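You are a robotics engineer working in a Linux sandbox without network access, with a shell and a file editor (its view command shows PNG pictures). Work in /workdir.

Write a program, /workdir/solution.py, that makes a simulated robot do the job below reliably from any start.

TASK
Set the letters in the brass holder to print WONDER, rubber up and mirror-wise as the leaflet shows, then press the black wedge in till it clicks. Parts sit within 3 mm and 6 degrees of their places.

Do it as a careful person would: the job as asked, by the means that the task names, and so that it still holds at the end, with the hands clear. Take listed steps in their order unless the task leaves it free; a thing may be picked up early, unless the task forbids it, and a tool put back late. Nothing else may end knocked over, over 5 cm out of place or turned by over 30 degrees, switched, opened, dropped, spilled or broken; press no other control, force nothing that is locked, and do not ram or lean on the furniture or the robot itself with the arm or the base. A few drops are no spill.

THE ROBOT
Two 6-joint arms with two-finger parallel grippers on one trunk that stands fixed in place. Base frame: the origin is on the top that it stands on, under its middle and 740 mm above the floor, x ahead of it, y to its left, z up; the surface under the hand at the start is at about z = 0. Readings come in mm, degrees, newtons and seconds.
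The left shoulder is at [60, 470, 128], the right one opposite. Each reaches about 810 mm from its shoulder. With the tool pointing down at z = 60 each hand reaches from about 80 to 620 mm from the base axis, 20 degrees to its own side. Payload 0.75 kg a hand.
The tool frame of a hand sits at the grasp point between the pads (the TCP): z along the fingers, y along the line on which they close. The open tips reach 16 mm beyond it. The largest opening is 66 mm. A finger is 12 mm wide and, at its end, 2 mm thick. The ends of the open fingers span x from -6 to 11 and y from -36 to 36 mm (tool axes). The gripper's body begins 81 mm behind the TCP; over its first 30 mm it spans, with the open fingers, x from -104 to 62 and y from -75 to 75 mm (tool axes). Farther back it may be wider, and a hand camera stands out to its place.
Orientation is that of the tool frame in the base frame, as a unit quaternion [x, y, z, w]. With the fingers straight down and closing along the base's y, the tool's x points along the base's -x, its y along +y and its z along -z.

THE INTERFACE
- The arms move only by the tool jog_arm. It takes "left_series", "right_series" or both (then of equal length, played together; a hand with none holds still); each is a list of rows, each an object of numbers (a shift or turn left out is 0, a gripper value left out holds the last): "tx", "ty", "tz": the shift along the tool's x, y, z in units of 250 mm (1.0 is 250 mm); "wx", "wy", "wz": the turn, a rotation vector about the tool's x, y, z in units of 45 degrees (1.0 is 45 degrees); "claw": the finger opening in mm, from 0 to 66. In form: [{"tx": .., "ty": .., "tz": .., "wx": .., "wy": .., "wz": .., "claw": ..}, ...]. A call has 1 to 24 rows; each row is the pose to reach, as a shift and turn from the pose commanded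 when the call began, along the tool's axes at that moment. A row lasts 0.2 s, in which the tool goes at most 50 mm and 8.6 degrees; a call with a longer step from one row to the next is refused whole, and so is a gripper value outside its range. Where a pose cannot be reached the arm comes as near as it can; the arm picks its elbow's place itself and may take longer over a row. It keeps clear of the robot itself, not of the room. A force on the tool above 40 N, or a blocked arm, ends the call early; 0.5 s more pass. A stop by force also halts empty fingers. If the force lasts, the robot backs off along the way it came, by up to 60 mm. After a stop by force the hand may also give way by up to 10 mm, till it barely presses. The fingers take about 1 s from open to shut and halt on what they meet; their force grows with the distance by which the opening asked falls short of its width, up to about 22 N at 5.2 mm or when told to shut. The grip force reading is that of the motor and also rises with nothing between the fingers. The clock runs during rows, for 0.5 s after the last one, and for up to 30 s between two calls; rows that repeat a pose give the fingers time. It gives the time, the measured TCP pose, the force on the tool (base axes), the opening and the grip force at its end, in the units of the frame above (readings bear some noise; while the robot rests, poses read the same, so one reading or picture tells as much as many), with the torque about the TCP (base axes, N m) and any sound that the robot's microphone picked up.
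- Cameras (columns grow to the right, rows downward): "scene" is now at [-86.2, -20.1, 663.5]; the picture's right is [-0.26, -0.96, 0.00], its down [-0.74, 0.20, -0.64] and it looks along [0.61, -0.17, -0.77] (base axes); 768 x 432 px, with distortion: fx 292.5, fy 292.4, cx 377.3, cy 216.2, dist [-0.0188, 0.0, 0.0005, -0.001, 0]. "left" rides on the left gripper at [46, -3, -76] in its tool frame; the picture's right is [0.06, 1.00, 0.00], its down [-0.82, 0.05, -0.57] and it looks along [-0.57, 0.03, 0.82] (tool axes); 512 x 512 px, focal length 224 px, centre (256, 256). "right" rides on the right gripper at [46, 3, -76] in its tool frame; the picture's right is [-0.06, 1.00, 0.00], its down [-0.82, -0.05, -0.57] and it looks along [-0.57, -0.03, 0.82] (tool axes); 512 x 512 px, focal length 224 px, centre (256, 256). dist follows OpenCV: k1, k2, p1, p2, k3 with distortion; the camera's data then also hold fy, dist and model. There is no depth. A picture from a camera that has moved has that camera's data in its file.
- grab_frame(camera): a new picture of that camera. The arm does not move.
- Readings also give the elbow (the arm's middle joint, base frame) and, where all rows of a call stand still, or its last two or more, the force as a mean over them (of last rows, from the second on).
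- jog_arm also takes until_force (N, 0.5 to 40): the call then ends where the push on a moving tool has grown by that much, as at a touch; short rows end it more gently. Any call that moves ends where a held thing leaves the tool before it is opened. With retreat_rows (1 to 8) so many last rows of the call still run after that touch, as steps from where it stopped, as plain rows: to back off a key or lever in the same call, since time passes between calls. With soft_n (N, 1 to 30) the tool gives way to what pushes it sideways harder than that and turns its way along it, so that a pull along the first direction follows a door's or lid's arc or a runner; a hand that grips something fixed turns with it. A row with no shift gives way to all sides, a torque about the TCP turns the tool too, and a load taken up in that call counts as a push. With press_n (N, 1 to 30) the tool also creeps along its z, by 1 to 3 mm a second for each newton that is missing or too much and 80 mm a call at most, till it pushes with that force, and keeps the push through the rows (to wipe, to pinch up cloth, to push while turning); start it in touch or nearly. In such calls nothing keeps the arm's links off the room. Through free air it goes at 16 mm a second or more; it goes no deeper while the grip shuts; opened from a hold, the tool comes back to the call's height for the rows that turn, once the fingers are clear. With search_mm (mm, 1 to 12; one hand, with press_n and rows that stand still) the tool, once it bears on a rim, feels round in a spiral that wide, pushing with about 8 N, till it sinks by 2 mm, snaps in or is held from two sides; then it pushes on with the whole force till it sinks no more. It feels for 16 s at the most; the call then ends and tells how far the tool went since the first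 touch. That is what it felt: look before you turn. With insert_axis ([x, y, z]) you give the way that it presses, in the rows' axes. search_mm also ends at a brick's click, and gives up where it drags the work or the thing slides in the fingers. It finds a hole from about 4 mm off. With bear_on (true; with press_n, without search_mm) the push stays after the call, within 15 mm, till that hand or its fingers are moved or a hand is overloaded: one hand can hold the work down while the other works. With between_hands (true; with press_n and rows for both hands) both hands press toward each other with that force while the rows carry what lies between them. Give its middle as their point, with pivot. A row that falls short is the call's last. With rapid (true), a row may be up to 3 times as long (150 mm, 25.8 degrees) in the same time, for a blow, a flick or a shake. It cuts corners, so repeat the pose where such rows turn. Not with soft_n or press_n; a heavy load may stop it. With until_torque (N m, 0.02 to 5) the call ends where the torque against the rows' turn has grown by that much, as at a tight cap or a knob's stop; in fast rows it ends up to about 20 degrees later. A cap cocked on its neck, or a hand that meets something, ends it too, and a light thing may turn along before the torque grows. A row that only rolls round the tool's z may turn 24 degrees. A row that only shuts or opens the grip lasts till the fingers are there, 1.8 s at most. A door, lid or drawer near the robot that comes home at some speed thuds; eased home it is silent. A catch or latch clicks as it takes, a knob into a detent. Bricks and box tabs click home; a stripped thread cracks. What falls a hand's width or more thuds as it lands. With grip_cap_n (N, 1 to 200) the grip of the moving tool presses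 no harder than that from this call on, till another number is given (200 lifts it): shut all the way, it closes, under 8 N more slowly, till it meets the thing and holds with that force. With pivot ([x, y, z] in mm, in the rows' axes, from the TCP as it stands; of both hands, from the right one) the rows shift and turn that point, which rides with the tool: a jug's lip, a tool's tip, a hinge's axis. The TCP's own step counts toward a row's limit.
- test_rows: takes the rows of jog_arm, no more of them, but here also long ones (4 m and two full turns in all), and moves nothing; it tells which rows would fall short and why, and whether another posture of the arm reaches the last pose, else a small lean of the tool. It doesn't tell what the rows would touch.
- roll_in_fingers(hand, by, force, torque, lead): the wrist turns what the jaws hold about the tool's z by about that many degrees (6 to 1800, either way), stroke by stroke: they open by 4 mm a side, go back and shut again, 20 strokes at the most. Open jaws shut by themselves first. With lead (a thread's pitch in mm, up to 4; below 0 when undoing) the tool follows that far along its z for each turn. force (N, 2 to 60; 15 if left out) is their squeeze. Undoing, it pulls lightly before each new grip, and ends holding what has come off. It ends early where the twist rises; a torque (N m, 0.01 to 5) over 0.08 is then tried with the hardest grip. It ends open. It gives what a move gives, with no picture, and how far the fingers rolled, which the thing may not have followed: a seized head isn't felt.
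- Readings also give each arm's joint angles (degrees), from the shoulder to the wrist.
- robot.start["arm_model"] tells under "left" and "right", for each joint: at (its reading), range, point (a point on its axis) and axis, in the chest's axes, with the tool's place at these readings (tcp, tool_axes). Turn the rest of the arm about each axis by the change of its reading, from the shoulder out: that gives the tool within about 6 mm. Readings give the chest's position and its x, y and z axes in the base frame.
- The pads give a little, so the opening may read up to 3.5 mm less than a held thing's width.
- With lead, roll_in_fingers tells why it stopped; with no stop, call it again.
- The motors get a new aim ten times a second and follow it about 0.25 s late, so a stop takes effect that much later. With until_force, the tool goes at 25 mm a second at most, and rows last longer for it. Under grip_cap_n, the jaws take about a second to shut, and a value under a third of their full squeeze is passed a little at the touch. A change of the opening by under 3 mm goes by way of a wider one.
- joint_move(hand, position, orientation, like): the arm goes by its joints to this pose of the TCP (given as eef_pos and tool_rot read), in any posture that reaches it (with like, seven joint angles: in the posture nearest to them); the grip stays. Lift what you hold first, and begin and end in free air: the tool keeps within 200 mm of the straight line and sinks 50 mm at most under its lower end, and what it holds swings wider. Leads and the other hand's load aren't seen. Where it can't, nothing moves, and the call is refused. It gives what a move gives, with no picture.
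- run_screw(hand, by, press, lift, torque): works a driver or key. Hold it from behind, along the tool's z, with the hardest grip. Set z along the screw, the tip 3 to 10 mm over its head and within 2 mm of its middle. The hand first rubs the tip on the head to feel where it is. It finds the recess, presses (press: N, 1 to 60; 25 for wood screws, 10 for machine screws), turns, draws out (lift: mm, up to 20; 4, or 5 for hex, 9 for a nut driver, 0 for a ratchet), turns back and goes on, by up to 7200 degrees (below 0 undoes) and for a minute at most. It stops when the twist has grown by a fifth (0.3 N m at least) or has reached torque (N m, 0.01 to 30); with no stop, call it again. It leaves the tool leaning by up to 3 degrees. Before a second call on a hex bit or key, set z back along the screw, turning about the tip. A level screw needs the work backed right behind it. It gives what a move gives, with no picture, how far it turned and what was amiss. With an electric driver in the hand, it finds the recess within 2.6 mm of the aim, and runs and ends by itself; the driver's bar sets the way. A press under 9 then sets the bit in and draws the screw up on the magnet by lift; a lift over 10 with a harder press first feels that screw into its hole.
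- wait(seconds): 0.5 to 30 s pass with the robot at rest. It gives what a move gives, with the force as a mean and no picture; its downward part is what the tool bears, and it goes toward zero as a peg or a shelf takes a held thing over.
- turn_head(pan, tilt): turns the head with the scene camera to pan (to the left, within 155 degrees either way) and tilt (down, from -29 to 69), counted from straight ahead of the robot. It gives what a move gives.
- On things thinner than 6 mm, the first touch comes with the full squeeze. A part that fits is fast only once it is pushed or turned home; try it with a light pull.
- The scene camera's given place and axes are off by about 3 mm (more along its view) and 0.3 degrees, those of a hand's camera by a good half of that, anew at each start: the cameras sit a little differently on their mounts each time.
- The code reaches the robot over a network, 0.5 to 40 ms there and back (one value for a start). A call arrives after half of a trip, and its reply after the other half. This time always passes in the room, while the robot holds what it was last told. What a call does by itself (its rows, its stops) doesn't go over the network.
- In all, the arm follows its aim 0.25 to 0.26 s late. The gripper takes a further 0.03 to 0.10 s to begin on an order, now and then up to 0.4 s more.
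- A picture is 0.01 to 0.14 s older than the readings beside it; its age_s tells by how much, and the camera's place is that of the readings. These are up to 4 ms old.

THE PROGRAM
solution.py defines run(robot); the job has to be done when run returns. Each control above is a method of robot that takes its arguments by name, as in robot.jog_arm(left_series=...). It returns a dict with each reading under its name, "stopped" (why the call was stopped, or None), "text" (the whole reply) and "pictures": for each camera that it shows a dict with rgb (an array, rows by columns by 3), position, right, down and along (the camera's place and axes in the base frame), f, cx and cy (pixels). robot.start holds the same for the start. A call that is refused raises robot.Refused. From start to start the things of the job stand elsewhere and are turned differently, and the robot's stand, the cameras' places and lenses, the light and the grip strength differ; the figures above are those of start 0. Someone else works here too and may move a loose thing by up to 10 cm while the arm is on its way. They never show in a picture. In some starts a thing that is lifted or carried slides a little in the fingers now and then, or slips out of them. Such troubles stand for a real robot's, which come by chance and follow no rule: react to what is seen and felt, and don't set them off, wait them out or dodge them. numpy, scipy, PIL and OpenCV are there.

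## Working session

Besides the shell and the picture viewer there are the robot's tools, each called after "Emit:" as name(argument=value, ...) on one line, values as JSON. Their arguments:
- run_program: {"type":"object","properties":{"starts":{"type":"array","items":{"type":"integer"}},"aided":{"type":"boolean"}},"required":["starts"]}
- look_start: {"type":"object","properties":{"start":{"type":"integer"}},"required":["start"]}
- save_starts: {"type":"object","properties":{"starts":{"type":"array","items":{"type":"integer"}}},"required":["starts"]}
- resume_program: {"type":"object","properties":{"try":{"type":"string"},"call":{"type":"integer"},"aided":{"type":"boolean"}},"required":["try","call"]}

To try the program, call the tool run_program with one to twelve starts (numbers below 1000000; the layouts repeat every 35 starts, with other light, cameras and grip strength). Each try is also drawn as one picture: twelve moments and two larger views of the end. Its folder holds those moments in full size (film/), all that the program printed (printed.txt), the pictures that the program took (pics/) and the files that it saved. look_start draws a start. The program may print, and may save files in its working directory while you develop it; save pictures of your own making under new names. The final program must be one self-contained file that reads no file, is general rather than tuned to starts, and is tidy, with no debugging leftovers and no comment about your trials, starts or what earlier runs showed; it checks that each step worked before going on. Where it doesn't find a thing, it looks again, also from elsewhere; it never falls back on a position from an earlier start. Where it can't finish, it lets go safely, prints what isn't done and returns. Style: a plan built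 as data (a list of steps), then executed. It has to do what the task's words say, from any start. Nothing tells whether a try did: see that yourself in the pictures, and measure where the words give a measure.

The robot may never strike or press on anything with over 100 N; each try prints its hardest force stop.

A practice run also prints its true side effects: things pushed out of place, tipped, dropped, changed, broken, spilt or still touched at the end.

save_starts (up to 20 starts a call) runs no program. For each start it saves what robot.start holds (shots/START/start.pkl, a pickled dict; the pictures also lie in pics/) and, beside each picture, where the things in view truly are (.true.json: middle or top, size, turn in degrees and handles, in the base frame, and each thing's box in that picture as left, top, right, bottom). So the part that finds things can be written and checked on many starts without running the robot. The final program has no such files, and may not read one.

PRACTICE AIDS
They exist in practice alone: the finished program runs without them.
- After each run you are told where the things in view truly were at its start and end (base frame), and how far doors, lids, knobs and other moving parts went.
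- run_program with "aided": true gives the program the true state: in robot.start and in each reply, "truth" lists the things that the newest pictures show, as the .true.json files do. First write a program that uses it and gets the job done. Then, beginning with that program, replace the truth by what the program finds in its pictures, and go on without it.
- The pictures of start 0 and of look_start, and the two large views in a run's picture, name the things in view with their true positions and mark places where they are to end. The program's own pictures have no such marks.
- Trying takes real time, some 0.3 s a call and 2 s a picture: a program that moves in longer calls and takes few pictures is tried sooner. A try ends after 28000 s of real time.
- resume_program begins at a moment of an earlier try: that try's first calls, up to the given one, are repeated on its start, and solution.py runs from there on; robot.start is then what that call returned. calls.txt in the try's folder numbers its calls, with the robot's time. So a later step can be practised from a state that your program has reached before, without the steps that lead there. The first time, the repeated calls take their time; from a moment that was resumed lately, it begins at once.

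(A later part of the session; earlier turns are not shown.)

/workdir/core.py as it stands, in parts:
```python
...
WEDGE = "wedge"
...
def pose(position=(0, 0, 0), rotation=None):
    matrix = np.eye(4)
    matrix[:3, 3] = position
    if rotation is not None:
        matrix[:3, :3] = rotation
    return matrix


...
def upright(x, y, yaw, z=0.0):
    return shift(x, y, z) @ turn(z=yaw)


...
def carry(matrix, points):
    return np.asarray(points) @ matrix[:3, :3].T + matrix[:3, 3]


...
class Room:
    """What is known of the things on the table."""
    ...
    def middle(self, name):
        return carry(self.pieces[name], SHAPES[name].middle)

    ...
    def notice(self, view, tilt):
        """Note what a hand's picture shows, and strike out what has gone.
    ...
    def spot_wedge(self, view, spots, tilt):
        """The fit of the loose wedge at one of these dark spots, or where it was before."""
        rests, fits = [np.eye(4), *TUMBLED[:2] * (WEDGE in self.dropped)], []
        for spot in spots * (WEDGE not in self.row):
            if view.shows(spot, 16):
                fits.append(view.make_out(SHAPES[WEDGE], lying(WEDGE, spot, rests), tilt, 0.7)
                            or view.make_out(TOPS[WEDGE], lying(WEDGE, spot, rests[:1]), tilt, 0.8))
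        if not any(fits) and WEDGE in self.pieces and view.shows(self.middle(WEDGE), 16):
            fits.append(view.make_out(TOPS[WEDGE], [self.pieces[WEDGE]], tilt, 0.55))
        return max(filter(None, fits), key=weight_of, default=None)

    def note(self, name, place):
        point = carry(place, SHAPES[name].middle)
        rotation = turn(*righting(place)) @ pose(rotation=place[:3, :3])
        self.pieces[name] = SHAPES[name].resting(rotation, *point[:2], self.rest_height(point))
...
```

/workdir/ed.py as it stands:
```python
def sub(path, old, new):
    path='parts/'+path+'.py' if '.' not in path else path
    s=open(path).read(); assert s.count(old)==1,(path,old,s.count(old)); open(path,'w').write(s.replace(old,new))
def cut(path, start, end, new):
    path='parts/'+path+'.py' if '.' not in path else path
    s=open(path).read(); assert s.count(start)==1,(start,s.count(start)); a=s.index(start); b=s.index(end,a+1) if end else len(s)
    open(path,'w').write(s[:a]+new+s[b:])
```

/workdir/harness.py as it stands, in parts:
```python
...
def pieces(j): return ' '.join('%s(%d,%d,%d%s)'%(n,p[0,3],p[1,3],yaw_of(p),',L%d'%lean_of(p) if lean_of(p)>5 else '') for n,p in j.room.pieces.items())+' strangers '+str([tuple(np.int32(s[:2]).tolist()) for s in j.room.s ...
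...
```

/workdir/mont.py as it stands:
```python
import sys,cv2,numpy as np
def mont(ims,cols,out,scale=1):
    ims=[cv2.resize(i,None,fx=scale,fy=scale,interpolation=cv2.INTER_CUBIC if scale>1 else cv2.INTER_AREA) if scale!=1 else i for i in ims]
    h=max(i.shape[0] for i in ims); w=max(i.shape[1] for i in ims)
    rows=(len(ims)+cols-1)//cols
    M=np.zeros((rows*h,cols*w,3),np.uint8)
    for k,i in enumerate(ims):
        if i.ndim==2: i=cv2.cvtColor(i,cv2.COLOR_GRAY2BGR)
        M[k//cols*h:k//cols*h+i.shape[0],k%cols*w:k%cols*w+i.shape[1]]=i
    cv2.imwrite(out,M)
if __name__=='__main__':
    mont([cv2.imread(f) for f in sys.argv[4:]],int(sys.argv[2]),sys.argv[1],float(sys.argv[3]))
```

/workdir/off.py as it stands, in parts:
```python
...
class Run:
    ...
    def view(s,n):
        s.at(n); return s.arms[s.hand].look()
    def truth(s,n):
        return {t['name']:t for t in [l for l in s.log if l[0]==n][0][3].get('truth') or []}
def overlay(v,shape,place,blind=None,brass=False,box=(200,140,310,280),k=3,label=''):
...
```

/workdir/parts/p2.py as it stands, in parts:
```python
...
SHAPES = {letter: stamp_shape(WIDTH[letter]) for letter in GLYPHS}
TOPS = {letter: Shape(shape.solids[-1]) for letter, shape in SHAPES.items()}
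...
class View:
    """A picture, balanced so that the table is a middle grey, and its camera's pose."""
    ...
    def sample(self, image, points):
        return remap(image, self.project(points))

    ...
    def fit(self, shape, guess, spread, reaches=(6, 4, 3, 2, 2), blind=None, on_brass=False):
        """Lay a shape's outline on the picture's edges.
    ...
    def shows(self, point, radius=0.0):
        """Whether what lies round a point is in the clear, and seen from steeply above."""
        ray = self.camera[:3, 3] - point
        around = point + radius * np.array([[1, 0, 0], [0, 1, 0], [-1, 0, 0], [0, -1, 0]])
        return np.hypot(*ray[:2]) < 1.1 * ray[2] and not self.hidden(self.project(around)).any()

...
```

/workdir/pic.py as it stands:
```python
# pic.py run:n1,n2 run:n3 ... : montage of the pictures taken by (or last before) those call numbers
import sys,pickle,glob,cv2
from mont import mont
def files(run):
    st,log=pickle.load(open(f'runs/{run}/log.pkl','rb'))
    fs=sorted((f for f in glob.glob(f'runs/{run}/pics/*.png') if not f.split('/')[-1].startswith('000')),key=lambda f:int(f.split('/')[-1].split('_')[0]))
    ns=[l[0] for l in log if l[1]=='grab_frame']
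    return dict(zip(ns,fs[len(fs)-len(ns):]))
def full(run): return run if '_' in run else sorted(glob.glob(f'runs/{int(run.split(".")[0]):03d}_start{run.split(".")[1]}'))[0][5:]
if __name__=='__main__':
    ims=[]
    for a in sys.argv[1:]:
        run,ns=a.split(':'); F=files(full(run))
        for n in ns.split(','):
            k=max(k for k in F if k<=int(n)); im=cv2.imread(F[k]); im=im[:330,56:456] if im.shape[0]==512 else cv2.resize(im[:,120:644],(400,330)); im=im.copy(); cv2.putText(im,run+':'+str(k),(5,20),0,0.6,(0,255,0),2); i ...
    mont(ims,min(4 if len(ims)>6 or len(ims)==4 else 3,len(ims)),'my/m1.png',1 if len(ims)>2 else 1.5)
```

```bash
cd /workdir && sed -n 1,260p parts/p5*
```

```text
# ---------------------------------------------------------------------------------------- the job

HOVER = 58.0                                     # a carried piece's foot over the holder's base
ENTRY_SIDE, ENTRY_ROLL = 3.5, 5.0                # a piece enters with one edge of its foot first
SLIDES = sorted(itertools.product((0, 4, -4, 8, -8), (0, 6), (0, 16, -16, 32, -32)),
                key=lambda slide: np.abs(slide) @ (4, 2, 1))     # in the fingers: x, z and pitch
ATTEMPTS = 10


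class Job:
    def __init__(self, robot):
        self.robot, self.sounds = robot, []
        self.arms = {hand: Arm(robot, hand, self.sounds) for hand in SIDE}
        self.room, self.arm = Room(self.arms), self.arms["left"]
        self.held, self.hold = None, None        # the piece in the hand, and the tool's pose on it
        self.direct = False                      # whether this hold is the one to set it with
        self.entry = 1                           # the side of the channel to enter from
        self.stale = False                       # whether things may have moved since the survey

    # ------------------------------------------------------------------------------------ moving

    def travel(self, goal, claw=None):
        arm = self.arm
        opening = max(arm.value("grip_width"), claw or 0)
        arm.follow(self.room.route(arm.hand, arm.tool(), goal, opening), claw)
        self.check_grip()

    def rise(self, height):
        tool = self.arm.tool()
        self.arm.glide(lifted(self.arm.hand, tool, height), lifted(self.arm.hand, tool, height / 2))

    def park(self):
        home = upright(395, SHOULDER[self.arm.hand][1], 0, 230) @ DOWN
        if apart(home, self.arm.tool()) > 30:
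            self.travel(home)

    def use(self, hand):
        """Give the table to one arm."""
        if hand != self.arm.hand:
            self.park()
            self.arm = self.arms[hand]
            self.arm.adrift = True               # a stop of one arm resets the other's command too

    def open_fingers(self):
        self.arm.grip(grasp_width(self.held, self.hold) + 12)

    def release(self):
        """Ease off, let go and lift the hand away."""
        self.arm.glide(self.arm.tool())
        self.open_fingers()
        self.held = None
        self.rise(55)

    def check_grip(self):
        if self.held and self.arm.value("grip_width") < grasp_width(self.held, self.hold) - 7:
            raise Trouble(f"the {self.held} has left the fingers")

    # ----------------------------------------------------------------------------------- looking

    def survey(self):
        """Look over the table with the head, the arms out of the way."""
        self.park()
        for pan, tilt in ((-20, 62), (0, 66), (-40, 58)):
            self.robot.turn_head(pan=pan, tilt=tilt)
            picture = self.robot.grab_frame(camera="scene")["pictures"]["scene"]
            if self.room.survey(View(picture, camera_pose(picture))):
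                self.stale = False
                return
        raise Trouble("the holder is not in sight")

    def level(self, view, place, spread):
        """Learn the hand's tilt from a thing that lies flat; gives that thing's true pose."""
        spread = place[:3, :3] @ np.diag(np.square(spread)) @ place[:3, :3].T
        return self.arm.learn(view, righting(place), spread) @ place

    def study(self):
        """Take a picture with the hand and note the loose pieces in it."""
        view = self.arm.look()
        for _, fit in self.room.read(view, self.arm.tilt_doubt())[:1]:
            distance = np.linalg.norm(view.camera[:3, 3] - carry(fit.pose, (0, 0, RUBBER_TOP)))
            if distance < 200:
                self.level(view, fit.pose, ((distance / 140) ** 2, (distance / 140) ** 2, 100))
        return view, self.room.notice(view, self.arm.tilt_doubt())

    def visit(self, point, distance=160, **options):
        """Bring a hand's camera over a point; tells whether that can be done."""
        found = self.room.viewpoint(self.arm, point, distance, **options)
        if found:
            self.use(found[0])
            self.travel(found[1], 60)
        return bool(found)

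    def find(self, name):
        """Look at one unknown thing after the other, and then all over, till a piece is found."""
        room = self.room
        for thorough in (False, False, True):
            if name in room.pieces:
                return
            if self.stale:
                self.survey()
            visited, fallen, shades = [], [], room.shades * thorough
            while name not in room.pieces:
                spots = [spot for spot in room.strangers()
                         if all(np.linalg.norm(spot - done) > 20 for done in visited)]
                if not spots and (fallen or not shades):
                    break
                spots.sort(key=lambda spot: (spot[1] > 150, apart(pose(spot), self.arm.tool())))
                visited.append((spots or shades).pop(0))
                if self.visit(visited[-1] + (0, 0, 12)):
                    view, patches = self.study()
                    tilt = self.arm.tilt_doubt()
                    fits = [view.make_out(SHAPES[name], lying(name, spot, TUMBLED), tilt, 0.7)
                            for spot in patches * (name in room.dropped - {WEDGE})
                            if view.shows(spot, 15)]
                    fallen += filter(None, fits)
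            if name not in room.pieces and fallen:
                room.note(name, max(fallen, key=lambda fit: fit.share).pose)
            self.stale = name not in room.pieces
        if name not in room.pieces:
            raise Trouble(f"the {name} is nowhere to be seen")

    def sight_piece(self, view, name, guess):
        """The exact pose of a loose piece that lies about where it is thought to."""
        tilt, span = self.arm.tilt_doubt(), 6 if self.room.in_holder(guess[:3, 3]) else 13.5
        whole = view.make_out(SHAPES[name], [guess], tilt, 0.7, span)
        fit = whole or view.make_out(TOPS[name], [guess], tilt, 0.55, span)
        if not fit:
            self.room.lose(name)
            raise Trouble(f"the {name} is not where it was")
        doubt = 1 if whole else 4
        piece = self.level(view, fit.pose, doubt + 100 * np.round(abs(fit.pose[2, :3])))
        return turned(piece, righting(piece), SHAPES[name].middle + 9 * piece[2, :3])

    def sight_hold(self, view, on_brass=False):
        """See how the piece sits in the fingers; tells whether that could be made out."""
        name, free, fits = self.held, abs(self.hold[:3, 1]), []
        blind, piece = view.blind * (name == WEDGE), inverse(self.hold)
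        if on_brass and name == WEDGE:
            self.sight_wedge(view)
            return True
        if on_brass and view.fit(TOPS[name], view.tool @ piece, [0.01] * 6, (2,), blind).share > 0.68:
            return True
        for x, z, pitch in SLIDES:
            guess = view.tool @ shift(x, 0, z + 12) @ turn(y=pitch) @ shift(z=-12) @ piece
            fit = view.fit(SHAPES[name], guess, np.r_[1 + 7 * free, 4 - 3 * free], blind=blind,
                           on_brass=on_brass)
            legible = name != WEDGE and carry(inverse(fit.pose), view.camera[:3, 3])[2] > 55
            score = (fit.share + (view.reads(name, fit.pose) if legible else 0.75)
                     - angle_between(view.tool @ piece, fit.pose) / 150)
            fits.append((score, fit))
            if score > 1.62:
                break
        score, fit = max(fits, key=lambda pair: pair[0])
        if fit.share < 0.55 or score < 1.15:
            return False
        self.hold = inverse(fit.pose) @ view.tool
        return True

    def sight_wedge(self, view):
        """Before dark things the held wedge shows no more than how far it has slid down."""
        fits = [view.fit(SHAPES[WEDGE], view.tool @ inverse(self.hold) @ shift(z=-z),
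                         [0.01] * 5 + [1.5], (2, 2)) for z in (0, 2.5, 5, 7.5)]
        fit = max(fits, key=lambda fit: fit.share)
        if fit.share > 0.5:
            self.hold = inverse(fit.pose) @ view.tool

    def sight_holder(self, view, search=True):
        """Find the holder in a hand's picture, or without a search, only trim its pose."""
        room, blind, tilt = self.room, view.blind.copy(), self.arm.tilt_doubt()
        by_row = bool(self.held)                 # a piece is set by the row, wherever that stands
        guess, shape = room.holder, FilledHolder(len(room.row[:LETTERS]), room.slack, by_row)
        if self.held:
            view.cover(blind, carry(view.tool @ inverse(self.hold), SHAPES[self.held].corners))
        if search:
            places = nudges(guess, range(-24, 25, 6), range(-24, 25, 3), range(-9, 10, 3))
            alongs, spread = sorted(range(-30, 31, 5), key=abs), (0.3 * tilt, tilt, 5, 5, 5, 5)
        else:
            places = nudges(guess, [0], range(-6, 7), [0])
            alongs, spread = [0], (0.3 * tilt, tilt, 2, 1, 5, 3)
        found = view.best_outline(shape, places, blind, 4)
        found, fits = found @ shift(carry(inverse(found), guess[:3, 3])[0]), []
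        for x in alongs:
            fit = view.fit(shape, found @ shift(x), spread, (8, 6, 4, 3, 2, 2), blind)
            legibility = room.legibility(view, fit.pose, blind) if by_row else 0.5
            merit = (fit.share + min(fit.across, 6) / 30 + legibility / 2
                     - np.square((fit.pose - found)[:3, 3] / (60, 60, 40)).sum())
            fits.append((merit, fit))
            if merit > 1.39:
                break
        _, fit = max(fits, key=lambda pair: pair[0])
        if not search and fit.count < 8 and (fit.share > 0.6 or not fit.count):
            return
        if fit.share < 0.6 or search and (fit.count < 20 or fit.across < 4):
            self.stale = search
            raise Trouble("the holder is not where it was")
        holder = self.level(view, fit.pose, (100, max(1, 70 / fit.count) ** 2, 100))
        near = np.clip(carry(inverse(holder), view.camera[:3, 3])[0], -60, 60)
        room.holder = turned(holder, righting(holder), (near, 0, RIM))

    def view_holder(self):
        """A picture of the whole holder from above."""
        headings = yaw_of(self.room.holder) + np.array([90, -90, 65, -65, 115, -115])
        if not self.visit(carry(self.room.holder, (0, 0, RIM)), 190, headings=headings):
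            raise Trouble("no hand gets over the holder")
        view = self.arm.look()
        self.sight_holder(view)
        return view

    def shortfall(self, view, letter):
        """How far from its place a picture shows a letter of the row; None if it is not there."""
        seat = self.room.holder @ shift(slot(letter), 0, FLOOR)
        places = nudges(seat, np.arange(-4, self.room.slack + 14, 0.5), (-1.5, 0, 1.5), [0])
        matches = [view.reads(letter, place) for place in places]
        if max(matches) > 0.55:
            return carry(inverse(seat), places[np.argmax(matches), :3, 3])[0]
        return None

    # ---------------------------------------------------------------------------------- handling

    def pick(self, name):
        self.find(name)
        room, planned = self.room, self.room.pieces[name]
        way = room.best_pick(name, planned)
        if way is None:
            if self.visit(room.middle(name), 130):
                self.study()
            else:
                room.forget(name)
            raise Trouble(f"no hand gets at the {name}")
        hand, hold, self.direct = way
        self.use(hand)
        arm, width = self.arm, grasp_width(name, hold)
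        self.travel(lifted(hand, planned @ hold, LOOK_HEIGHT), width + 13)
        room.failed.append((hand, planned @ hold))
        view, _ = self.study()
        if name not in room.pieces:
            self.stale = True
            raise Trouble(f"the {name} is no longer there")
        piece = room.pieces[name]
        if name in TWO_WAY and angle_between(piece, planned) > 90:
            piece = piece @ turn(z=180)
        if apart(piece, planned) > 30 or angle_between(piece, planned) > 20:
            return
        piece = self.sight_piece(view, name, piece)
        if room.table_strain(hand, name, piece, hold, leeway=8) == np.inf:
            return
        arm.settle(raised(hand, piece @ hold, LAST_LOOK), 2.5, 2)
        piece = self.sight_piece(arm.look(), name, piece)
        if arm.settle(piece @ hold, 1.3, 4) > 4.5:
            raise Trouble(f"the fingers do not get round the {name}")
        self.held, self.hold = name, inverse(piece) @ arm.tool()
        room.forget(name)
        arm.grip(0)
        self.hold = gripped(name, self.hold, arm.value("grip_width"))
        self.check_grip()
        room.failed.clear()
        self.rise(60)
        self.check_grip()
```

```bash
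cd /workdir && sed -n 261,520p parts/p5*
```

```text
        self.direct &= self.sight_hold(arm.look())

    def put_down(self):
        """Stand the held piece on a free part of the table, from where it can be set."""
        arm, name = self.arm, self.held
        goal = self.room.stopover(arm.hand, name, self.hold, arm.tool() @ inverse(self.hold))
        if goal is None:
            raise Trouble(f"there is no room to put the {name} down")
        self.travel(lifted(arm.hand, goal @ self.hold, 45))
        sure = self.sight_hold(arm.look())
        top = 7 if sure else 17
        arm.settle(shift(z=top) @ goal @ self.hold, 2, 3)
        for z in np.arange(top - 7, -15, -2.5):
            height = arm.tool()[2, 3]
            arm.push(shift(z=z) @ goal @ self.hold)
            if height - arm.tool()[2, 3] < 1.2 and self.bears():
                break
        self.check_grip()
        self.room.note(name, goal)
        self.room.stopovers.append(name)
        if not sure:
            self.room.lose(name)
        self.release()

    def lookout(self, tool):
        """The least shift along the holder that has the camera over an end of it or of the row."""
        arm, room, options = self.arm, self.room, []
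        marks = [(x * HOLDER_LENGTH / 2, 0, RIM) for x in (-1, 1)]
        marks += [(row_end(count) + room.slack, 0, FLOOR + RUBBER_TOP)
                  for count in {0, len(room.row[:LETTERS])} if room.row]
        for x in range(-120, 121, 5):
            place = within_reach(arm.hand, shift(*x * room.holder[:3, 0]) @ tool)
            camera = inverse(room.holder) @ place @ arm.mount
            _, down, along = carry(inverse(camera), marks).T
            off_centre = abs(np.degrees(np.arctan2(down, along)) + 36)
            off_centre[:2] += 100 * (camera[0, 3] * np.array([-1, 1]) > HOLDER_LENGTH / 2 - 6)
            options.append((max(off_centre.min(), 5) + abs(x) / 25, place))
        return next((place for _, place in sorted(options, key=lambda option: option[0])
                     if room.strain(arm.hand, [place], DEPTH, FIXED) < 2.5), tool)

    def insert(self, setting):
        """Bring the held piece over the channel, let it down and close it up to the row."""
        arm, room, name = self.arm, self.room, self.held

        def at(z, y=0.0, roll=0.0, x=setting.entry):
            foot = shift(x, self.entry * y, z) @ turn(x=self.entry * roll)
            return room.holder @ foot @ setting.facing @ self.hold

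        def look(search):
            view = arm.look()
            if not self.sight_hold(view, on_brass=True):
                self.direct = False
                raise Trouble(f"the {name} does not sit right in the fingers")
            self.sight_holder(view, search)

        self.travel(self.lookout(at(HOVER)))
        look(True)
        if not room.setting(arm.hand, name, self.hold, leeway=8):
            return
        arm.settle(at(HOVER - 6), 2, 2)
        arm.settle(at(RIM + 7, ENTRY_SIDE, ENTRY_ROLL), 2, 2)
        if self.foot()[2] > RIM + 13:
            raise Trouble(f"something is in the way of the {name}")
        look(False)
        arm.settle(at(RIM + 4, ENTRY_SIDE, ENTRY_ROLL), 1, 4)
        self.direct = name != WEDGE              # a wedge that jams is taken up afresh
        self.enter(at)
        if name == WEDGE:
            self.press_home()
        else:
            self.close_up(at, setting.end)
            self.check_grip()
        room.slack = (setting.end - slot(name)) * (name != WEDGE)
        room.row.append(name)
        self.release()

    def enter(self, at):
        """Dip one edge of the foot into the channel, slide to the far wall, straighten and sink."""
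        arm, name = self.arm, self.held
        for deeper in (0, 2, 4):
            arm.push(at(RIM - 3 - deeper, ENTRY_SIDE, ENTRY_ROLL))
            if self.foot()[2] < RIM - 2 or self.bears():
                break
        height = self.foot()[2] - 0.7
        side = np.inf
        for beyond in (1.5, 4, 7, 10):
            arm.push(at(height, -beyond, ENTRY_ROLL))
            before, side = side, self.entry * self.foot()[1]
            if side < 1.6 or side < 3.2 and before - side < 1:
                break
        side, stride = side - 1, 3.5
        for _ in range(6):
            height = self.foot()[2]
            arm.push(at(max(height - stride, FLOOR - 1), side))
            sunk, side = height - self.foot()[2], self.entry * self.foot()[1]
            if self.foot()[2] < FLOOR + 2 or sunk < 1.5 and self.bears():
                break
            stride = 4.5 if self.bears() else 7
        highest = FLOOR + (6 if name == WEDGE else 4.5)
        if self.foot()[2] > highest:
            self.sight_hold(arm.look(), on_brass=True)
        if self.foot()[2] > highest and not self.latched():
            self.entry = -self.entry
            raise Trouble(f"the {name} does not go down into the channel")

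    def close_up(self, at, end):
        """Push the held letter along the channel, and the row before it."""
        _, side, height = self.foot() * (1, self.entry, 1)
        for beyond in (3.5, 7, 11):
            if self.foot()[0] > end + 2.5:
                self.arm.push(at(height + 1, side, x=self.foot()[0]),
                              at(height + 1, side, x=end - beyond))
        if self.foot()[2] > height + 2.5:
            self.arm.push(at(height, side, x=self.foot()[0] - 1))

    def press_home(self):
        """Press the held wedge down, harder and harder, till it clicks and stays in when let go."""
        arm = self.arm
        for _ in range(3):
            tool = arm.tool()
            for depth in np.arange(2, 18, 1.5):
                if not self.latched() and not self.bears(22):
                    arm.push(shift(z=-depth) @ tool)
            self.open_fingers()
            if self.latched():
                return
            arm.settle(shift(*2 * self.room.holder[:2, 0], 1) @ tool, 1, 3)     # away from the row
            self.hold = self.hold @ inverse(tool) @ arm.tool()
            arm.grip(0)
        raise Trouble("the wedge does not click")

    def latched(self):
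        """Whether the wedge has been heard to click in, and not to come loose since."""
        heard = " ".join(self.sounds)
        return heard.rfind("snap") > heard.rfind("pop")

    def bears(self, force=4.5):
        return self.arm.value("force")[2] > force

    def foot(self):
        """Where the held piece's foot is in the holder's frame."""
        return (inverse(self.room.holder) @ self.arm.tool() @ inverse(self.hold))[:3, 3]

    def recover(self):
        """Get the hand into free air, and make sure of what it holds."""
        if self.held == WEDGE and self.latched():
            self.open_fingers()
            self.room.row = list(ROW)
        if self.held in self.room.row:
            self.release()
        if self.held and self.arm.value("grip_width") < grasp_width(self.held, self.hold) - 7:
            self.room.lose(self.held)
            self.held, self.stale = None, True
        if self.arm.tool()[2, 3] < 80:
            self.rise(90 - self.arm.tool()[2, 3])

    # ------------------------------------------------------------------------------------- steps

    def take_stock(self):
        """Clear the view, find the holder and see which of its ends takes the wedge."""
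        for hand in SIDE:
            self.use(hand)
            self.park()
            if not self.arm.calibrate():
                raise Trouble(f"the {hand} camera does not show its fingers")
        self.survey()
        view = self.view_holder()
        patch = np.array(list(itertools.product(range(-4, 5), range(-4, 5), [FLOOR])))
        plain, marked = (view.sample(view.channels[..., YELLOW], carry(
            self.room.holder, patch + (x, 0, 0))).mean() for x in (-MARK, MARK))
        if min(plain, marked) > 0.6 * max(plain, marked):
            raise Trouble("the wedge's place does not show in the holder")
        if plain < marked:
            self.room.holder = self.room.holder @ turn(z=180)

    def set_piece(self, name):
        """Bring the row as far as this piece, and see that it is right."""
        room = self.room
        for _ in range(16):
            if self.stale:
                self.survey()
            if name in room.row:
                return self.check_row()
            if not self.held:
                self.pick(ROW[len(room.row)])
            elif self.direct and (setting := room.setting(self.arm.hand, self.held, self.hold, 8)):
                self.insert(setting)
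            else:
                self.put_down()
        raise Trouble(f"the {name} cannot be brought to the holder")

    def check_row(self):
        """See that the letters are there and leave room; if not, count them as loose again."""
        room, view = self.room, self.view_holder()
        if WEDGE in room.row and not self.latched():
            room.row.remove(WEDGE)
            room.lose(WEDGE)
            raise Trouble("the wedge has come loose")
        for count, letter in enumerate(room.row[:LETTERS]):
            if view.shows(carry(room.seat(letter), (0, 0, GLYPH_TOP)), 9):
                short = self.shortfall(view, letter)
                if short is None or short > most_slack(room.row[-1]) + 4.5:
                    for name in room.row[count:]:
                        room.note(name, room.seat(name))
                    del room.row[count:]
                    raise Trouble(f"the {letter} is not in its place")
                if letter == room.row[-1]:
                    room.slack = max(0.0, short)

    def let_go(self):
        """Leave off safely: nothing in the hand, and the hand out of the way."""
        for action in (self.recover, self.put_down, self.park):
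            try:
                if self.held or action != self.put_down:
                    action()
            except (Trouble, self.robot.Refused) as trouble:
                print(f"While letting go: {trouble}.")


Step = namedtuple("Step", "words action arguments", defaults=[()])
PLAN = [
    Step("find the holder and the wedge's place in it", Job.take_stock),
    *(Step(f"set the {name}", Job.set_piece, (name,)) for name in ROW[:LETTERS]),
    Step("press the wedge in till it clicks", Job.set_piece, (WEDGE,)),
    Step("take the hands away", Job.park),
]


def carry_out(job, step):
    """Try a step until it has worked; tells whether it has."""
    for attempt in range(ATTEMPTS):
        try:
            if attempt:
                job.recover()
            step.action(job, *step.arguments)
            return True
        except (Trouble, job.robot.Refused) as trouble:
            print(f"Trying to {step.words}: {trouble}.")
    return False


def run(robot):
    job = Job(robot)
    for number, step in enumerate(PLAN):
        if not carry_out(job, step):
            job.let_go()
            print("Not done: " + "; ".join(left.words for left in PLAN[number:]) + ".")
            return
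    print("WONDER is set and the wedge has clicked.")
```

```bash
cd /workdir && cat harness.py sm.py q7.py w1.py mk.sh
```

```text
# ======================= DEV HARNESS =======================
import os, sys, pickle, time, traceback
np.set_printoptions(suppress=True, precision=1, linewidth=200)
NAMES={c:f'letter {c.lower()} stamp' for c in 'WONDERAS'}; NAMES['wedge']='locking wedge'; NAMES['holder']='brass letter holder'
class Logged:
    def __init__(s,r): s.r=r; s.start=r.start; s.Refused=r.Refused; s.log=[]; s.n=0; s.last=r.start; s.truth={}; s.hook=None; s.take(r.start)
    def take(s,out):
        for t in out.get('truth') or []: s.truth[t['name']]=t
    def __getattr__(s,name):
        def f(**k):
            if s.hook: s.hook(name,k)
            out=getattr(s.r,name)(**k); s.n+=1
            if name=='grab_frame': say('  pic',max(os.listdir('pics'),key=lambda f:int(f.split('_')[0])) if os.path.isdir('pics') else '') if 0 else None
            if 'clock' in out: s.last=out
            if name=='grab_frame': s.take(out)
            if name!='test_rows' and 'short' in out['text']: say('SHORT',[l for l in out['text'].splitlines() if 'short' in l])
            if 'leant' in out['text']: say('LEANT',[l for l in out['text'].splitlines() if 'leant' in l])
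            if out.get('heard'): say('HEARD',out['heard'],out.get('right_force'),out.get('left_force'))
            if out.get('stopped'): say('STOP',out['stopped'])
            s.log.append((s.n,name,k,{a:b for a,b in out.items() if a!='pictures'})); return out
        return f
R=None; OUT=None; DEPTHS=[0]
def say(*a): print('%3d %5.0f'%(R.n,R.last['clock']),' '*DEPTHS[0],*a,file=OUT,flush=True)
def tpose(name):
    t=R.truth.get(NAMES[name]); return t and upright(*t['centre'][:2],t['yaw'],t['foot_top_z'][0])
def trel(name):
    h,p=tpose('holder'),tpose(name)
    if h is None or p is None: return ''
    return 'TRUE %s dxyz %s yaw %.0f tilt %s'%(name,carry(inverse(h),p[:3,3])-(slot(name),0,0),wrap(yaw_of(p)-yaw_of(h),180 if name in TWO_WAY else 360),R.truth[NAMES[name]]['tilt'])
def desc(m): return '%s %s'%(m[:3,3],spin_of(m))
def trace(cls,name,after=None,before=None):
    f=getattr(cls,name)
    def g(s,*a,**k):
        if before: say(name,before(s,*a,**k))
        DEPTHS[0]+=bool(before)
        try: r=f(s,*a,**k)
        except Trouble as t:
            if before: say('!!',name,t)
            raise
        finally: DEPTHS[0]-=bool(before)
        if after: say(name,'->',after(s,r,*a,**k))
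        return r
    setattr(cls,name,g); return g
def pieces(j): return ' '.join('%s(%d,%d,%d%s)'%(n,p[0,3],p[1,3],yaw_of(p),',L%d'%lean_of(p) if lean_of(p)>5 else '') for n,p in j.room.pieces.items())+' strangers '+str([tuple(np.int32(s[:2]).tolist()) for s in j.room.strangers()])
def rel(j): 
    if not j.held: return desc(j.room.holder)
    m=inverse(j.room.holder)@j.arm.tool()@inverse(j.hold); return 'piece %s %s'%(m[:3,3]-(slot(j.held),0,0),spin_of(m))
def install():
    trace(Job,'pick',before=lambda j,n:n,after=lambda j,r,n:'%s %s w %.1f direct %d hold %s'%(j.held,j.arm.hand,j.arm.value('grip_width'),j.direct,j.held and '%s pitch %.0f'%(j.hold[:3,3],pitch_of(j.hold))))
    trace(Job,'put_down',before=lambda j:j.held,after=lambda j,r:pieces(j))
    trace(Job,'insert',before=lambda j,s:'%s cost %.1f slack %.0f entry %.0f'%(j.held,s.cost,s.end-slot(j.held),s.entry-slot(j.held)))
    trace(Job,'survey',after=lambda j,r:pieces(j)+' H '+desc(j.room.holder))
    trace(Job,'study',after=lambda j,r:pieces(j)+' off '+str(j.arm.offsets))
    trace(Job,'sight_piece',after=lambda j,r,v,n,g:desc(r)+' true '+(desc(tpose(n)) if tpose(n) is not None else ''))
    trace(Job,'sight_holder',after=lambda j,r,*a:rel(j)+' '+(trel(j.held) if j.held else ''))
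    trace(Job,'check_row',after=lambda j,r:'slack %.1f '%j.room.slack+trel(j.room.row[-1]))
    trace(Job,'recover',before=lambda j:'')
    f=View.fit
    def fit(s,shape,guess,spread,*a,**k):
        r=f(s,shape,guess,spread,*a,**k); c=sys._getframe(1).f_code.co_name
        if c in('sight_holder','sight_piece') and r.share<0.8 or c=='make_out' and r.share>0.6 and shape is not SHAPES[WEDGE]: say('  fit',c,'%.2f n%d a%d'%r[1:],desc(inverse(guess)@r.pose))
        return r
    View.fit=fit
    def recorded(name):
        f=getattr(Job,name)
        def g(s,v,*a,**k):
            r=s.room; REC.append((R.n,name,a,k,dict(camera=v.camera,tool=v.tool,held=s.held,hold=s.hold,holder=r.holder,row=list(r.row),slack=r.slack,tilt=s.arm.tilt_doubt())))
            return f(s,v,*a,**k)
        setattr(Job,name,g)
    for n in ('sight_hold','sight_holder','sight_piece'): recorded(n)
    sh=Job.sight_hold
    def sight_hold(s,v,**k):
        h=s.hold; ok=sh(s,v,**k); d=h@inverse(s.hold)
        if not ok: say('  HOLD UNSURE',k)
        if np.linalg.norm(d[:3,3])>1.5 or angle_between(h,s.hold)>2: say('  SLID',desc(d),k)
        return ok
    Job.sight_hold=sight_hold
    p=Arm.push
    def push(s,*goals):
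        try: p(s,*goals)
        finally:
            j=JOB[0]; say('  push',rel(j) if j.held else (inverse(j.room.holder)@s.tool())[:3,3],'F',j.room.holder[:3,:3].T@s.value('force'),'w',s.value('grip_width'))
    Arm.push=push
    st=Arm.settle
    def settle(s,goal,within,tries):
        n=R.n; d=st(s,goal,within,tries)
        if d>within: say('  settle left %.1f of %.1f after %d'%(d,within,R.n-n))
        return d
    Arm.settle=settle
    i=Job.__init__
    def init(s,r): i(s,r); JOB.append(s)
    Job.__init__=init
JOB=[]; REC=[]
_run=run
def run(robot):
    global R,OUT
    R=Logged(robot); OUT=open('res.txt','w'); install()
    if 'sabotage' in globals(): sabotage(R)
    t=time.process_time()
    try: _run(R)
    finally:
        pickle.dump((R.start,R.log),open('log.pkl','wb')); pickle.dump(REC,open('rec.pkl','wb'))
        print('calls',R.n,'clock',R.last['clock'],'cpu %.0f'%(time.process_time()-t))
# sm.py run... : one summary per try from printed.txt/res.txt
import sys,glob,re,os
for d in sorted((d for a in sys.argv[1:] for d in glob.glob(f'runs/{int(a):03d}_start*')),key=lambda d:(d[:8],int(d.split('start')[1]))):
    L=open(d+'/res.txt').read().splitlines() if os.path.exists(d+'/res.txt') else []
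    c=lambda k:sum(k in l for l in L)
    print(d[5:],'picks',c('pick ->'),'relays',c('put_down ->'),'slid',sum('SLID' in l and abs(float(re.search(r'\[(.*?)\]',l)[1].split()[2]))>2.5 for l in L),'thud',c('thud'),'short',c('SHORT'),'stop',c('STOP'),'leant',c('LEANT'),'maxF %.0f'%max([0]+[abs(float(x)) for l in L if ' push ' in l for x in re.search(r'F \[(.*?)\]',l)[1].split()]),'left',sum('pick ->' in l and ' left ' in l for l in L),'calls',L and L[-1].split()[0])
# replay sight_holder on recorded states; compare with the truth (held piece relative to the holder)
from off import *
import glob
NAMES={c:f'letter {c.lower()} stamp' for c in 'WONDERAS'}; NAMES['wedge']='locking wedge'; NAMES['holder']='brass letter holder'
def tp(T,n):
    t=T.get(NAMES[n]); return t and upright(*t['centre'][:2],t['yaw'],t['foot_top_z'][0])
class J(Job):
    def __init__(s): pass
    def level(s,view,place,spread): s.raw=place; return place
def replay(run,only=None,lim=2.5):
  r=Run(run); rec=pickle.load(open(f'runs/{r.run}/rec.pkl','rb')); out=[]
  for i,(n,name,a,k,st) in enumerate(rec):
    if name=='sight_holder' and (not only or n in only):
        v=r.view(n); v.camera=st['camera']; v.tool=st['tool']
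        j=J(); j.room=Room(r.arms); j.arm=r.arms[r.hand]; j.arm.tilt_doubt=lambda: st['tilt']; j.held,j.hold=st['held'],st['hold']; j.room.holder=st['holder']; j.room.row=st['row']; j.room.slack=st['slack']; j.raw=None
        nxt=[q[4]['holder'] for q in rec[i+1:i+2]]
        try: j.sight_holder(v,*a,**k); res='ok' if j.raw is not None else 'skip'
        except Trouble as t: res='FAIL'
        d=carry(inverse(st['holder']),j.room.holder[:3,3]); e=carry(inverse(nxt[0]),j.room.holder[:3,3]) if nxt else np.zeros(3)
        T=r.truth(n); err=np.zeros(3)
        if st['held'] and tp(T,'holder') is not None and tp(T,st['held']) is not None and j.raw is not None:
            mid=(0,0,14); err=carry(inverse(j.raw)@v.tool@inverse(st['hold']),mid)-carry(inverse(tp(T,'holder')),T[NAMES[st['held']]]['centre']); out.append(err)
        if res!='ok' or abs(e[:2]).max()>2 or abs(err[0])>lim: print(r.run,n,a,st['held'],res,'moved',d,'vs old result',e,'ERR',err,flush=True)
  return out
if __name__=='__main__':
  out=[]
  for run in sys.argv[1:]: out+=replay(run)
  print(len(out),np.mean(out,0),np.std(out,0))
from off import *
# wedge detection over all logged hand pictures
tot=[];ims=[]
for run in sys.argv[1:]:
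    r=Run(run); r.arms['right'].offsets[3]={'22.18':5.4,'22.24':4.2,'22.14':-2.8}.get(run,0); room=Room({}); room.leaflet=upright(520,-200,0)
    T0=None
    for n in r.F:
        if 'scene' in r.F[n]: continue
        T=r.truth(n); v=r.view(n); t=T.get('locking wedge')
        if 'brass letter holder' in T: h=T['brass letter holder']; room.holder=upright(*h['centre'][:2],h['yaw'])
        if r.arms[r.hand].value('grip_width')<22: continue
        room.pieces={}; room.notice(v,3.0); p=room.pieces.get(WEDGE)
        vis=t and t['centre'][2]<15 and v.shows(np.array(t['centre']),26)
        if p is not None:
            d=np.hypot(*(p[:2,3]-t['centre'][:2])) if t else 999; a=wrap(yaw_of(p)-t['yaw'],180) if t else 0
            bad=d>30 or abs(a)>9
            tot.append('F' if bad else '.')
            if bad: print(run,n,'false',p[:2,3],d,a)
        elif vis: tot.append('m'); print(run,n,'missed',np.linalg.norm(v.camera[:3,3]-t['centre']).round())
print(''.join(tot))
#!/bin/bash
# mk.sh [extra]: dev solution = core + harness (+ sabotage file)
cd /workdir && python3 build.py && cat core.py harness.py $1 > solution.py && python3 -c "import ast;ast.parse(open('solution.py').read())"
```

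```bash
cd /workdir && ./mk.sh && (timeout 500 python3 q7.py 25.44 25.18 25.40 > my/q7.txt 2>&1 & timeout 500 python3 w1.py 25.44 25.18 25.40 25.41 > my/w1.txt 2>&1; wait); cat my/q7.txt my/w1.txt
```

```text
025_start44 8 () None ok moved [ 6.4 -3.  -1.3] vs old result [ 2.4 -0.2 -0.3] ERR [0. 0. 0.]
025_start44 157 () None ok moved [1.  0.3 0.2] vs old result [ 4.4  0.  -0.3] ERR [0. 0. 0.]
025_start44 188 (True,) D ok moved [-0.8 -0.1 -0.6] vs old result [ 0.  0. -0.] ERR [ 5.   0.7 -2.1]
025_start44 197 (False,) D ok moved [ 0.2 -0.1 -0.3] vs old result [ 0. -0. -0.] ERR [ 5.5  0.5 -2.8]
025_start44 216 () None ok moved [ 3.1 -1.5 -0.6] vs old result [9.4 0.1 0.4] ERR [0. 0. 0.]
025_start44 243 (True,) N ok moved [0.3 2.1 1. ] vs old result [ 0.  0. -0.] ERR [11.3  0.9 -2.8]
025_start44 248 (False,) N ok moved [ 0.2 -0.9  0.1] vs old result [ 0. -0. -0.] ERR [11.5  0.7 -2.8]
025_start18 7 () None ok moved [-11.7 -24.6  -4.2] vs old result [-4.8  0.9  0.8] ERR [0. 0. 0.]
025_start18 236 () None ok moved [ 0.5 -2.2  1.2] vs old result [ -5.6 -13.7  -2.3] ERR [0. 0. 0.]
025_start40 11 () None ok moved [  4.7  -0.7 -13.7] vs old result [-2.9  0.8  0.6] ERR [0. 0. 0.]
025_start40 131 () None ok moved [  1.4   2.4 -12.5] vs old result [10.4 -0.  -0.2] ERR [0. 0. 0.]
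025_start40 256 (True,) N ok moved [ 9.5 -1.7 14.5] vs old result [0. 0. 0.] ERR [ 5.6 -0.2 -2.4]
025_start40 259 (False,) N ok moved [ 1.2 -0.6  1.6] vs old result [0.1 0.  0.1] ERR [ 5.7 -0.1 -2. ]
025_start40 310 () None ok moved [  1.5   2.5 -12.9] vs old result [ 8.5  0.5 -1.1] ERR [0. 0. 0.]
025_start40 321 (True,) W ok moved [-0.3 -2.4 12. ] vs old result [-0.1  0.  -0. ] ERR [ 4.6  0.2 -2.4]
025_start40 324 (False,) W ok moved [1.1 0.7 0. ] vs old result [ 0.1 -0.   0. ] ERR [ 4.1  0.6 -2.1]
42 [ 1.7  0.3 -2.1] [2.8 0.6 0.8]
25.44 56 false [ 273. -265.] 248.3141315784163 -30.640167783478375
25.18 7 false [ 197.7 -445.6] 32.50732175174434 3.211921925267575
25.18 74 false [ 198.5 -442.7] 30.72851359734614 3.410018958868477
25.18 117 false [ 198.3 -442.9] 30.741671376869483 3.4014779618592
25.18 156 false [ 198.  -444.8] 32.09282577580058 3.1515264667019665
25.18 182 false [ 197.9 -444.8] 31.95436403504247 2.7785794719243313
25.18 207 false [ 198.2 -443.9] 31.435580922186666 2.532380021647043
25.18 236 false [ 197.9 -442.6] 30.221600812458806 3.1881447541559282
25.18 690 missed 180.0
25.18 859 missed 175.0
25.18 1077 missed 187.0
25.18 1601 missed 186.0
25.18 1755 missed 175.0
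25.40 68 missed 295.0
25.40 97 missed 295.0
.F...FF.FFFFF...m.m.m....m.m.......m.m..............
```

```bash
cd /workdir && python3 pic.py 25.44:56 24.29:74 && cat off.py
```

```text
# offline helpers: rebuild views of a logged run
import sys,pickle,re,time,json,cv2; sys.path.insert(0,'/workdir')
from core import *
from pic import files,full
from mont import mont
np.set_printoptions(suppress=True,precision=1,linewidth=200)
class Run:
    def __init__(s,run):
        s.run=run=full(run); s.F=files(run); s.start,s.log=pickle.load(open(f'runs/{run}/log.pkl','rb')); s.Refused=Exception
        s.arms={h:Arm(s,h,[]) for h in SIDE}; s.lines=open(f'runs/{run}/res.txt').read().splitlines()
        for h in SIDE:
            n=[n for n in s.F if h in s.F[n]][0]; s.at(n); s.arms[h].calibrate()
    def at(s,n):
        f=s.F[n]; j=json.load(open(f.replace('.png','.json'))); j['rgb']=cv2.imread(f)[...,::-1].copy(); s.p=j
        rep=[l[3] for l in s.log if l[0]<n and 'clock' in l[3] and 'right_eef_pos' in l[3]]
        for a in s.arms.values(): a.reply=rep[-1] if rep else s.start
        s.hand='left' if 'left' in f else 'right'
    def grab_frame(s,camera): return {'pictures':{camera:s.p}}
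    def view(s,n):
        s.at(n); return s.arms[s.hand].look()
    def truth(s,n):
        return {t['name']:t for t in [l for l in s.log if l[0]==n][0][3].get('truth') or []}
def overlay(v,shape,place,blind=None,brass=False,box=(200,140,310,280),k=3,label=''):
    x0,y0,x1,y1=box
    im=cv2.resize(np.uint8(np.clip(v.rgb[y0:y1,x0:x1,::-1],0,255)),None,fx=k,fy=k,interpolation=cv2.INTER_CUBIC)
    pts,ways,ch=v.edge_points(shape,place,blind)
    if len(pts):
        e,o,c=v.find_edges(place,pts,ways,ch,2,brass)
        for p,q,ok in zip(v.project(carry(place,pts)),e,c):
            cv2.circle(im,tuple(np.int32((p-(x0,y0)+.5)*k)),2,(0,255,0) if ok and np.linalg.norm(p-q)<1 else (0,0,255),-1)
    cv2.putText(im,label,(5,20),0,0.6,(255,0,0),2); return im
```

View /workdir/my/m1.png

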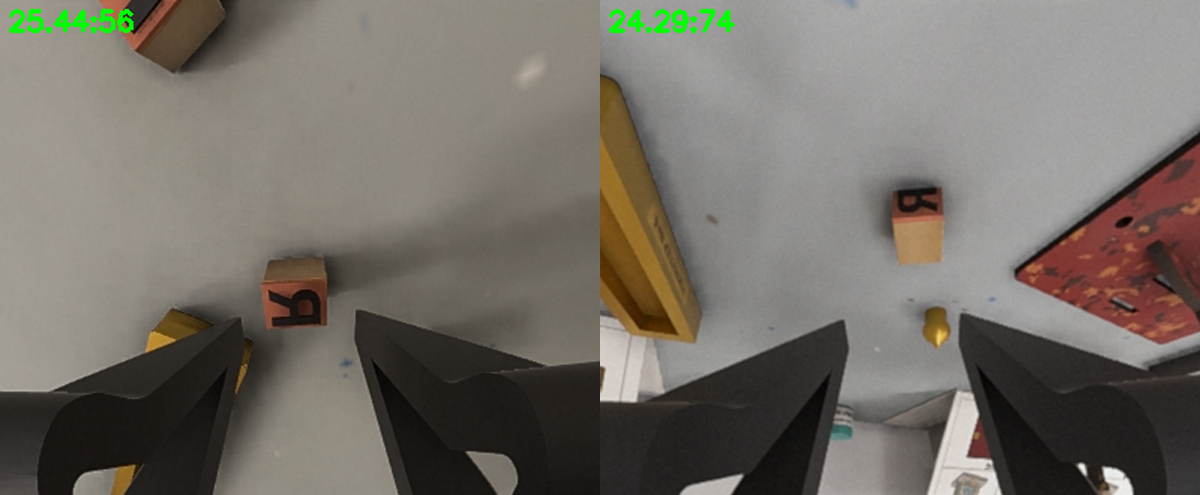

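```bash
cd /workdir && cat > w7.py <<'E'
from off import *
r=Run(sys.argv[1]); n=int(sys.argv[2]); room=Room({}); room.leaflet=upright(520,-200,0)
T=r.truth(n); v=r.view(n)
mo=View.make_out; ims=[]
def make_out(s,shape,*a,**k):
    f=mo(s,shape,*a,**k); print('top' if shape is TOPS[WEDGE] else 'dark',f and (f.pose[:3,3],f[1:]))
    if f: ims.append(overlay(s,shape,f.pose,box=(150,150,400,400)))
    return f
View.make_out=make_out
room.notice(v,3.0); print(room.pieces.keys())
if ims: cv2.imwrite('my/m2.png',np.hstack(ims))
E
python3 w7.py 25.44 56
```

```text
dark None
top (array([ 273.6, -264.9,  -12.4]), (np.float64(0.8095238095238095), np.int64(17), np.int64(12)))
dict_keys(['R', 'wedge'])
```

View /workdir/my/m2.png

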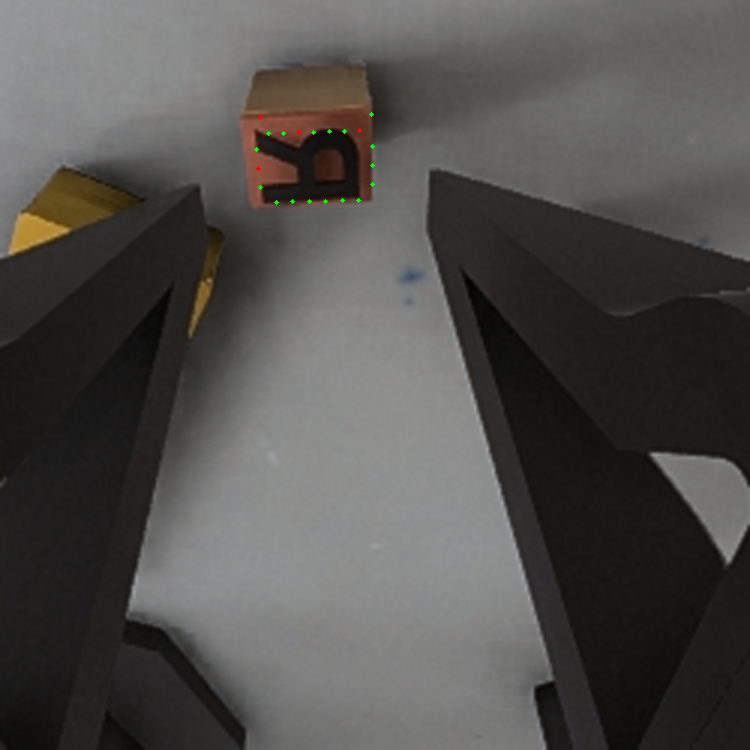

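```bash
cd /workdir && cp -r parts my/parts_ctx8a && python3 - <<'E'
from ed import *
sub('p4','''        if not any(fits) and WEDGE in self.pieces and view.shows(self.middle(WEDGE), 16):
            fits.append(view.make_out(TOPS[WEDGE], [self.pieces[WEDGE]], tilt, 0.55))
        return max(filter(None, fits), key=weight_of, default=None)
''','''        if not any(fits) and WEDGE in self.pieces and view.shows(self.middle(WEDGE), 16):
            fits.append(view.make_out(TOPS[WEDGE], [self.pieces[WEDGE]], tilt, 0.55))
        core = 0.7 * SHAPES[WEDGE].corners + 0.3 * SHAPES[WEDGE].middle
        fits = [fit for fit in fits
                if fit and view.sample(view.warmth, carry(fit.pose, core)).mean() < 0.15]
        return max(fits, key=weight_of, default=None)
''')
E
./mk.sh && python3 w7.py 25.44 56 && timeout 500 python3 w1.py 25.44 25.40 25.41 25.42
```

```text
dark None
top (array([ 273.6, -264.9,  -12.4]), (np.float64(0.8095238095238095), np.int64(17), np.int64(12)))
dict_keys(['R'])
25.40 68 missed 295.0
25.40 97 missed 295.0
.....m.m........................
```

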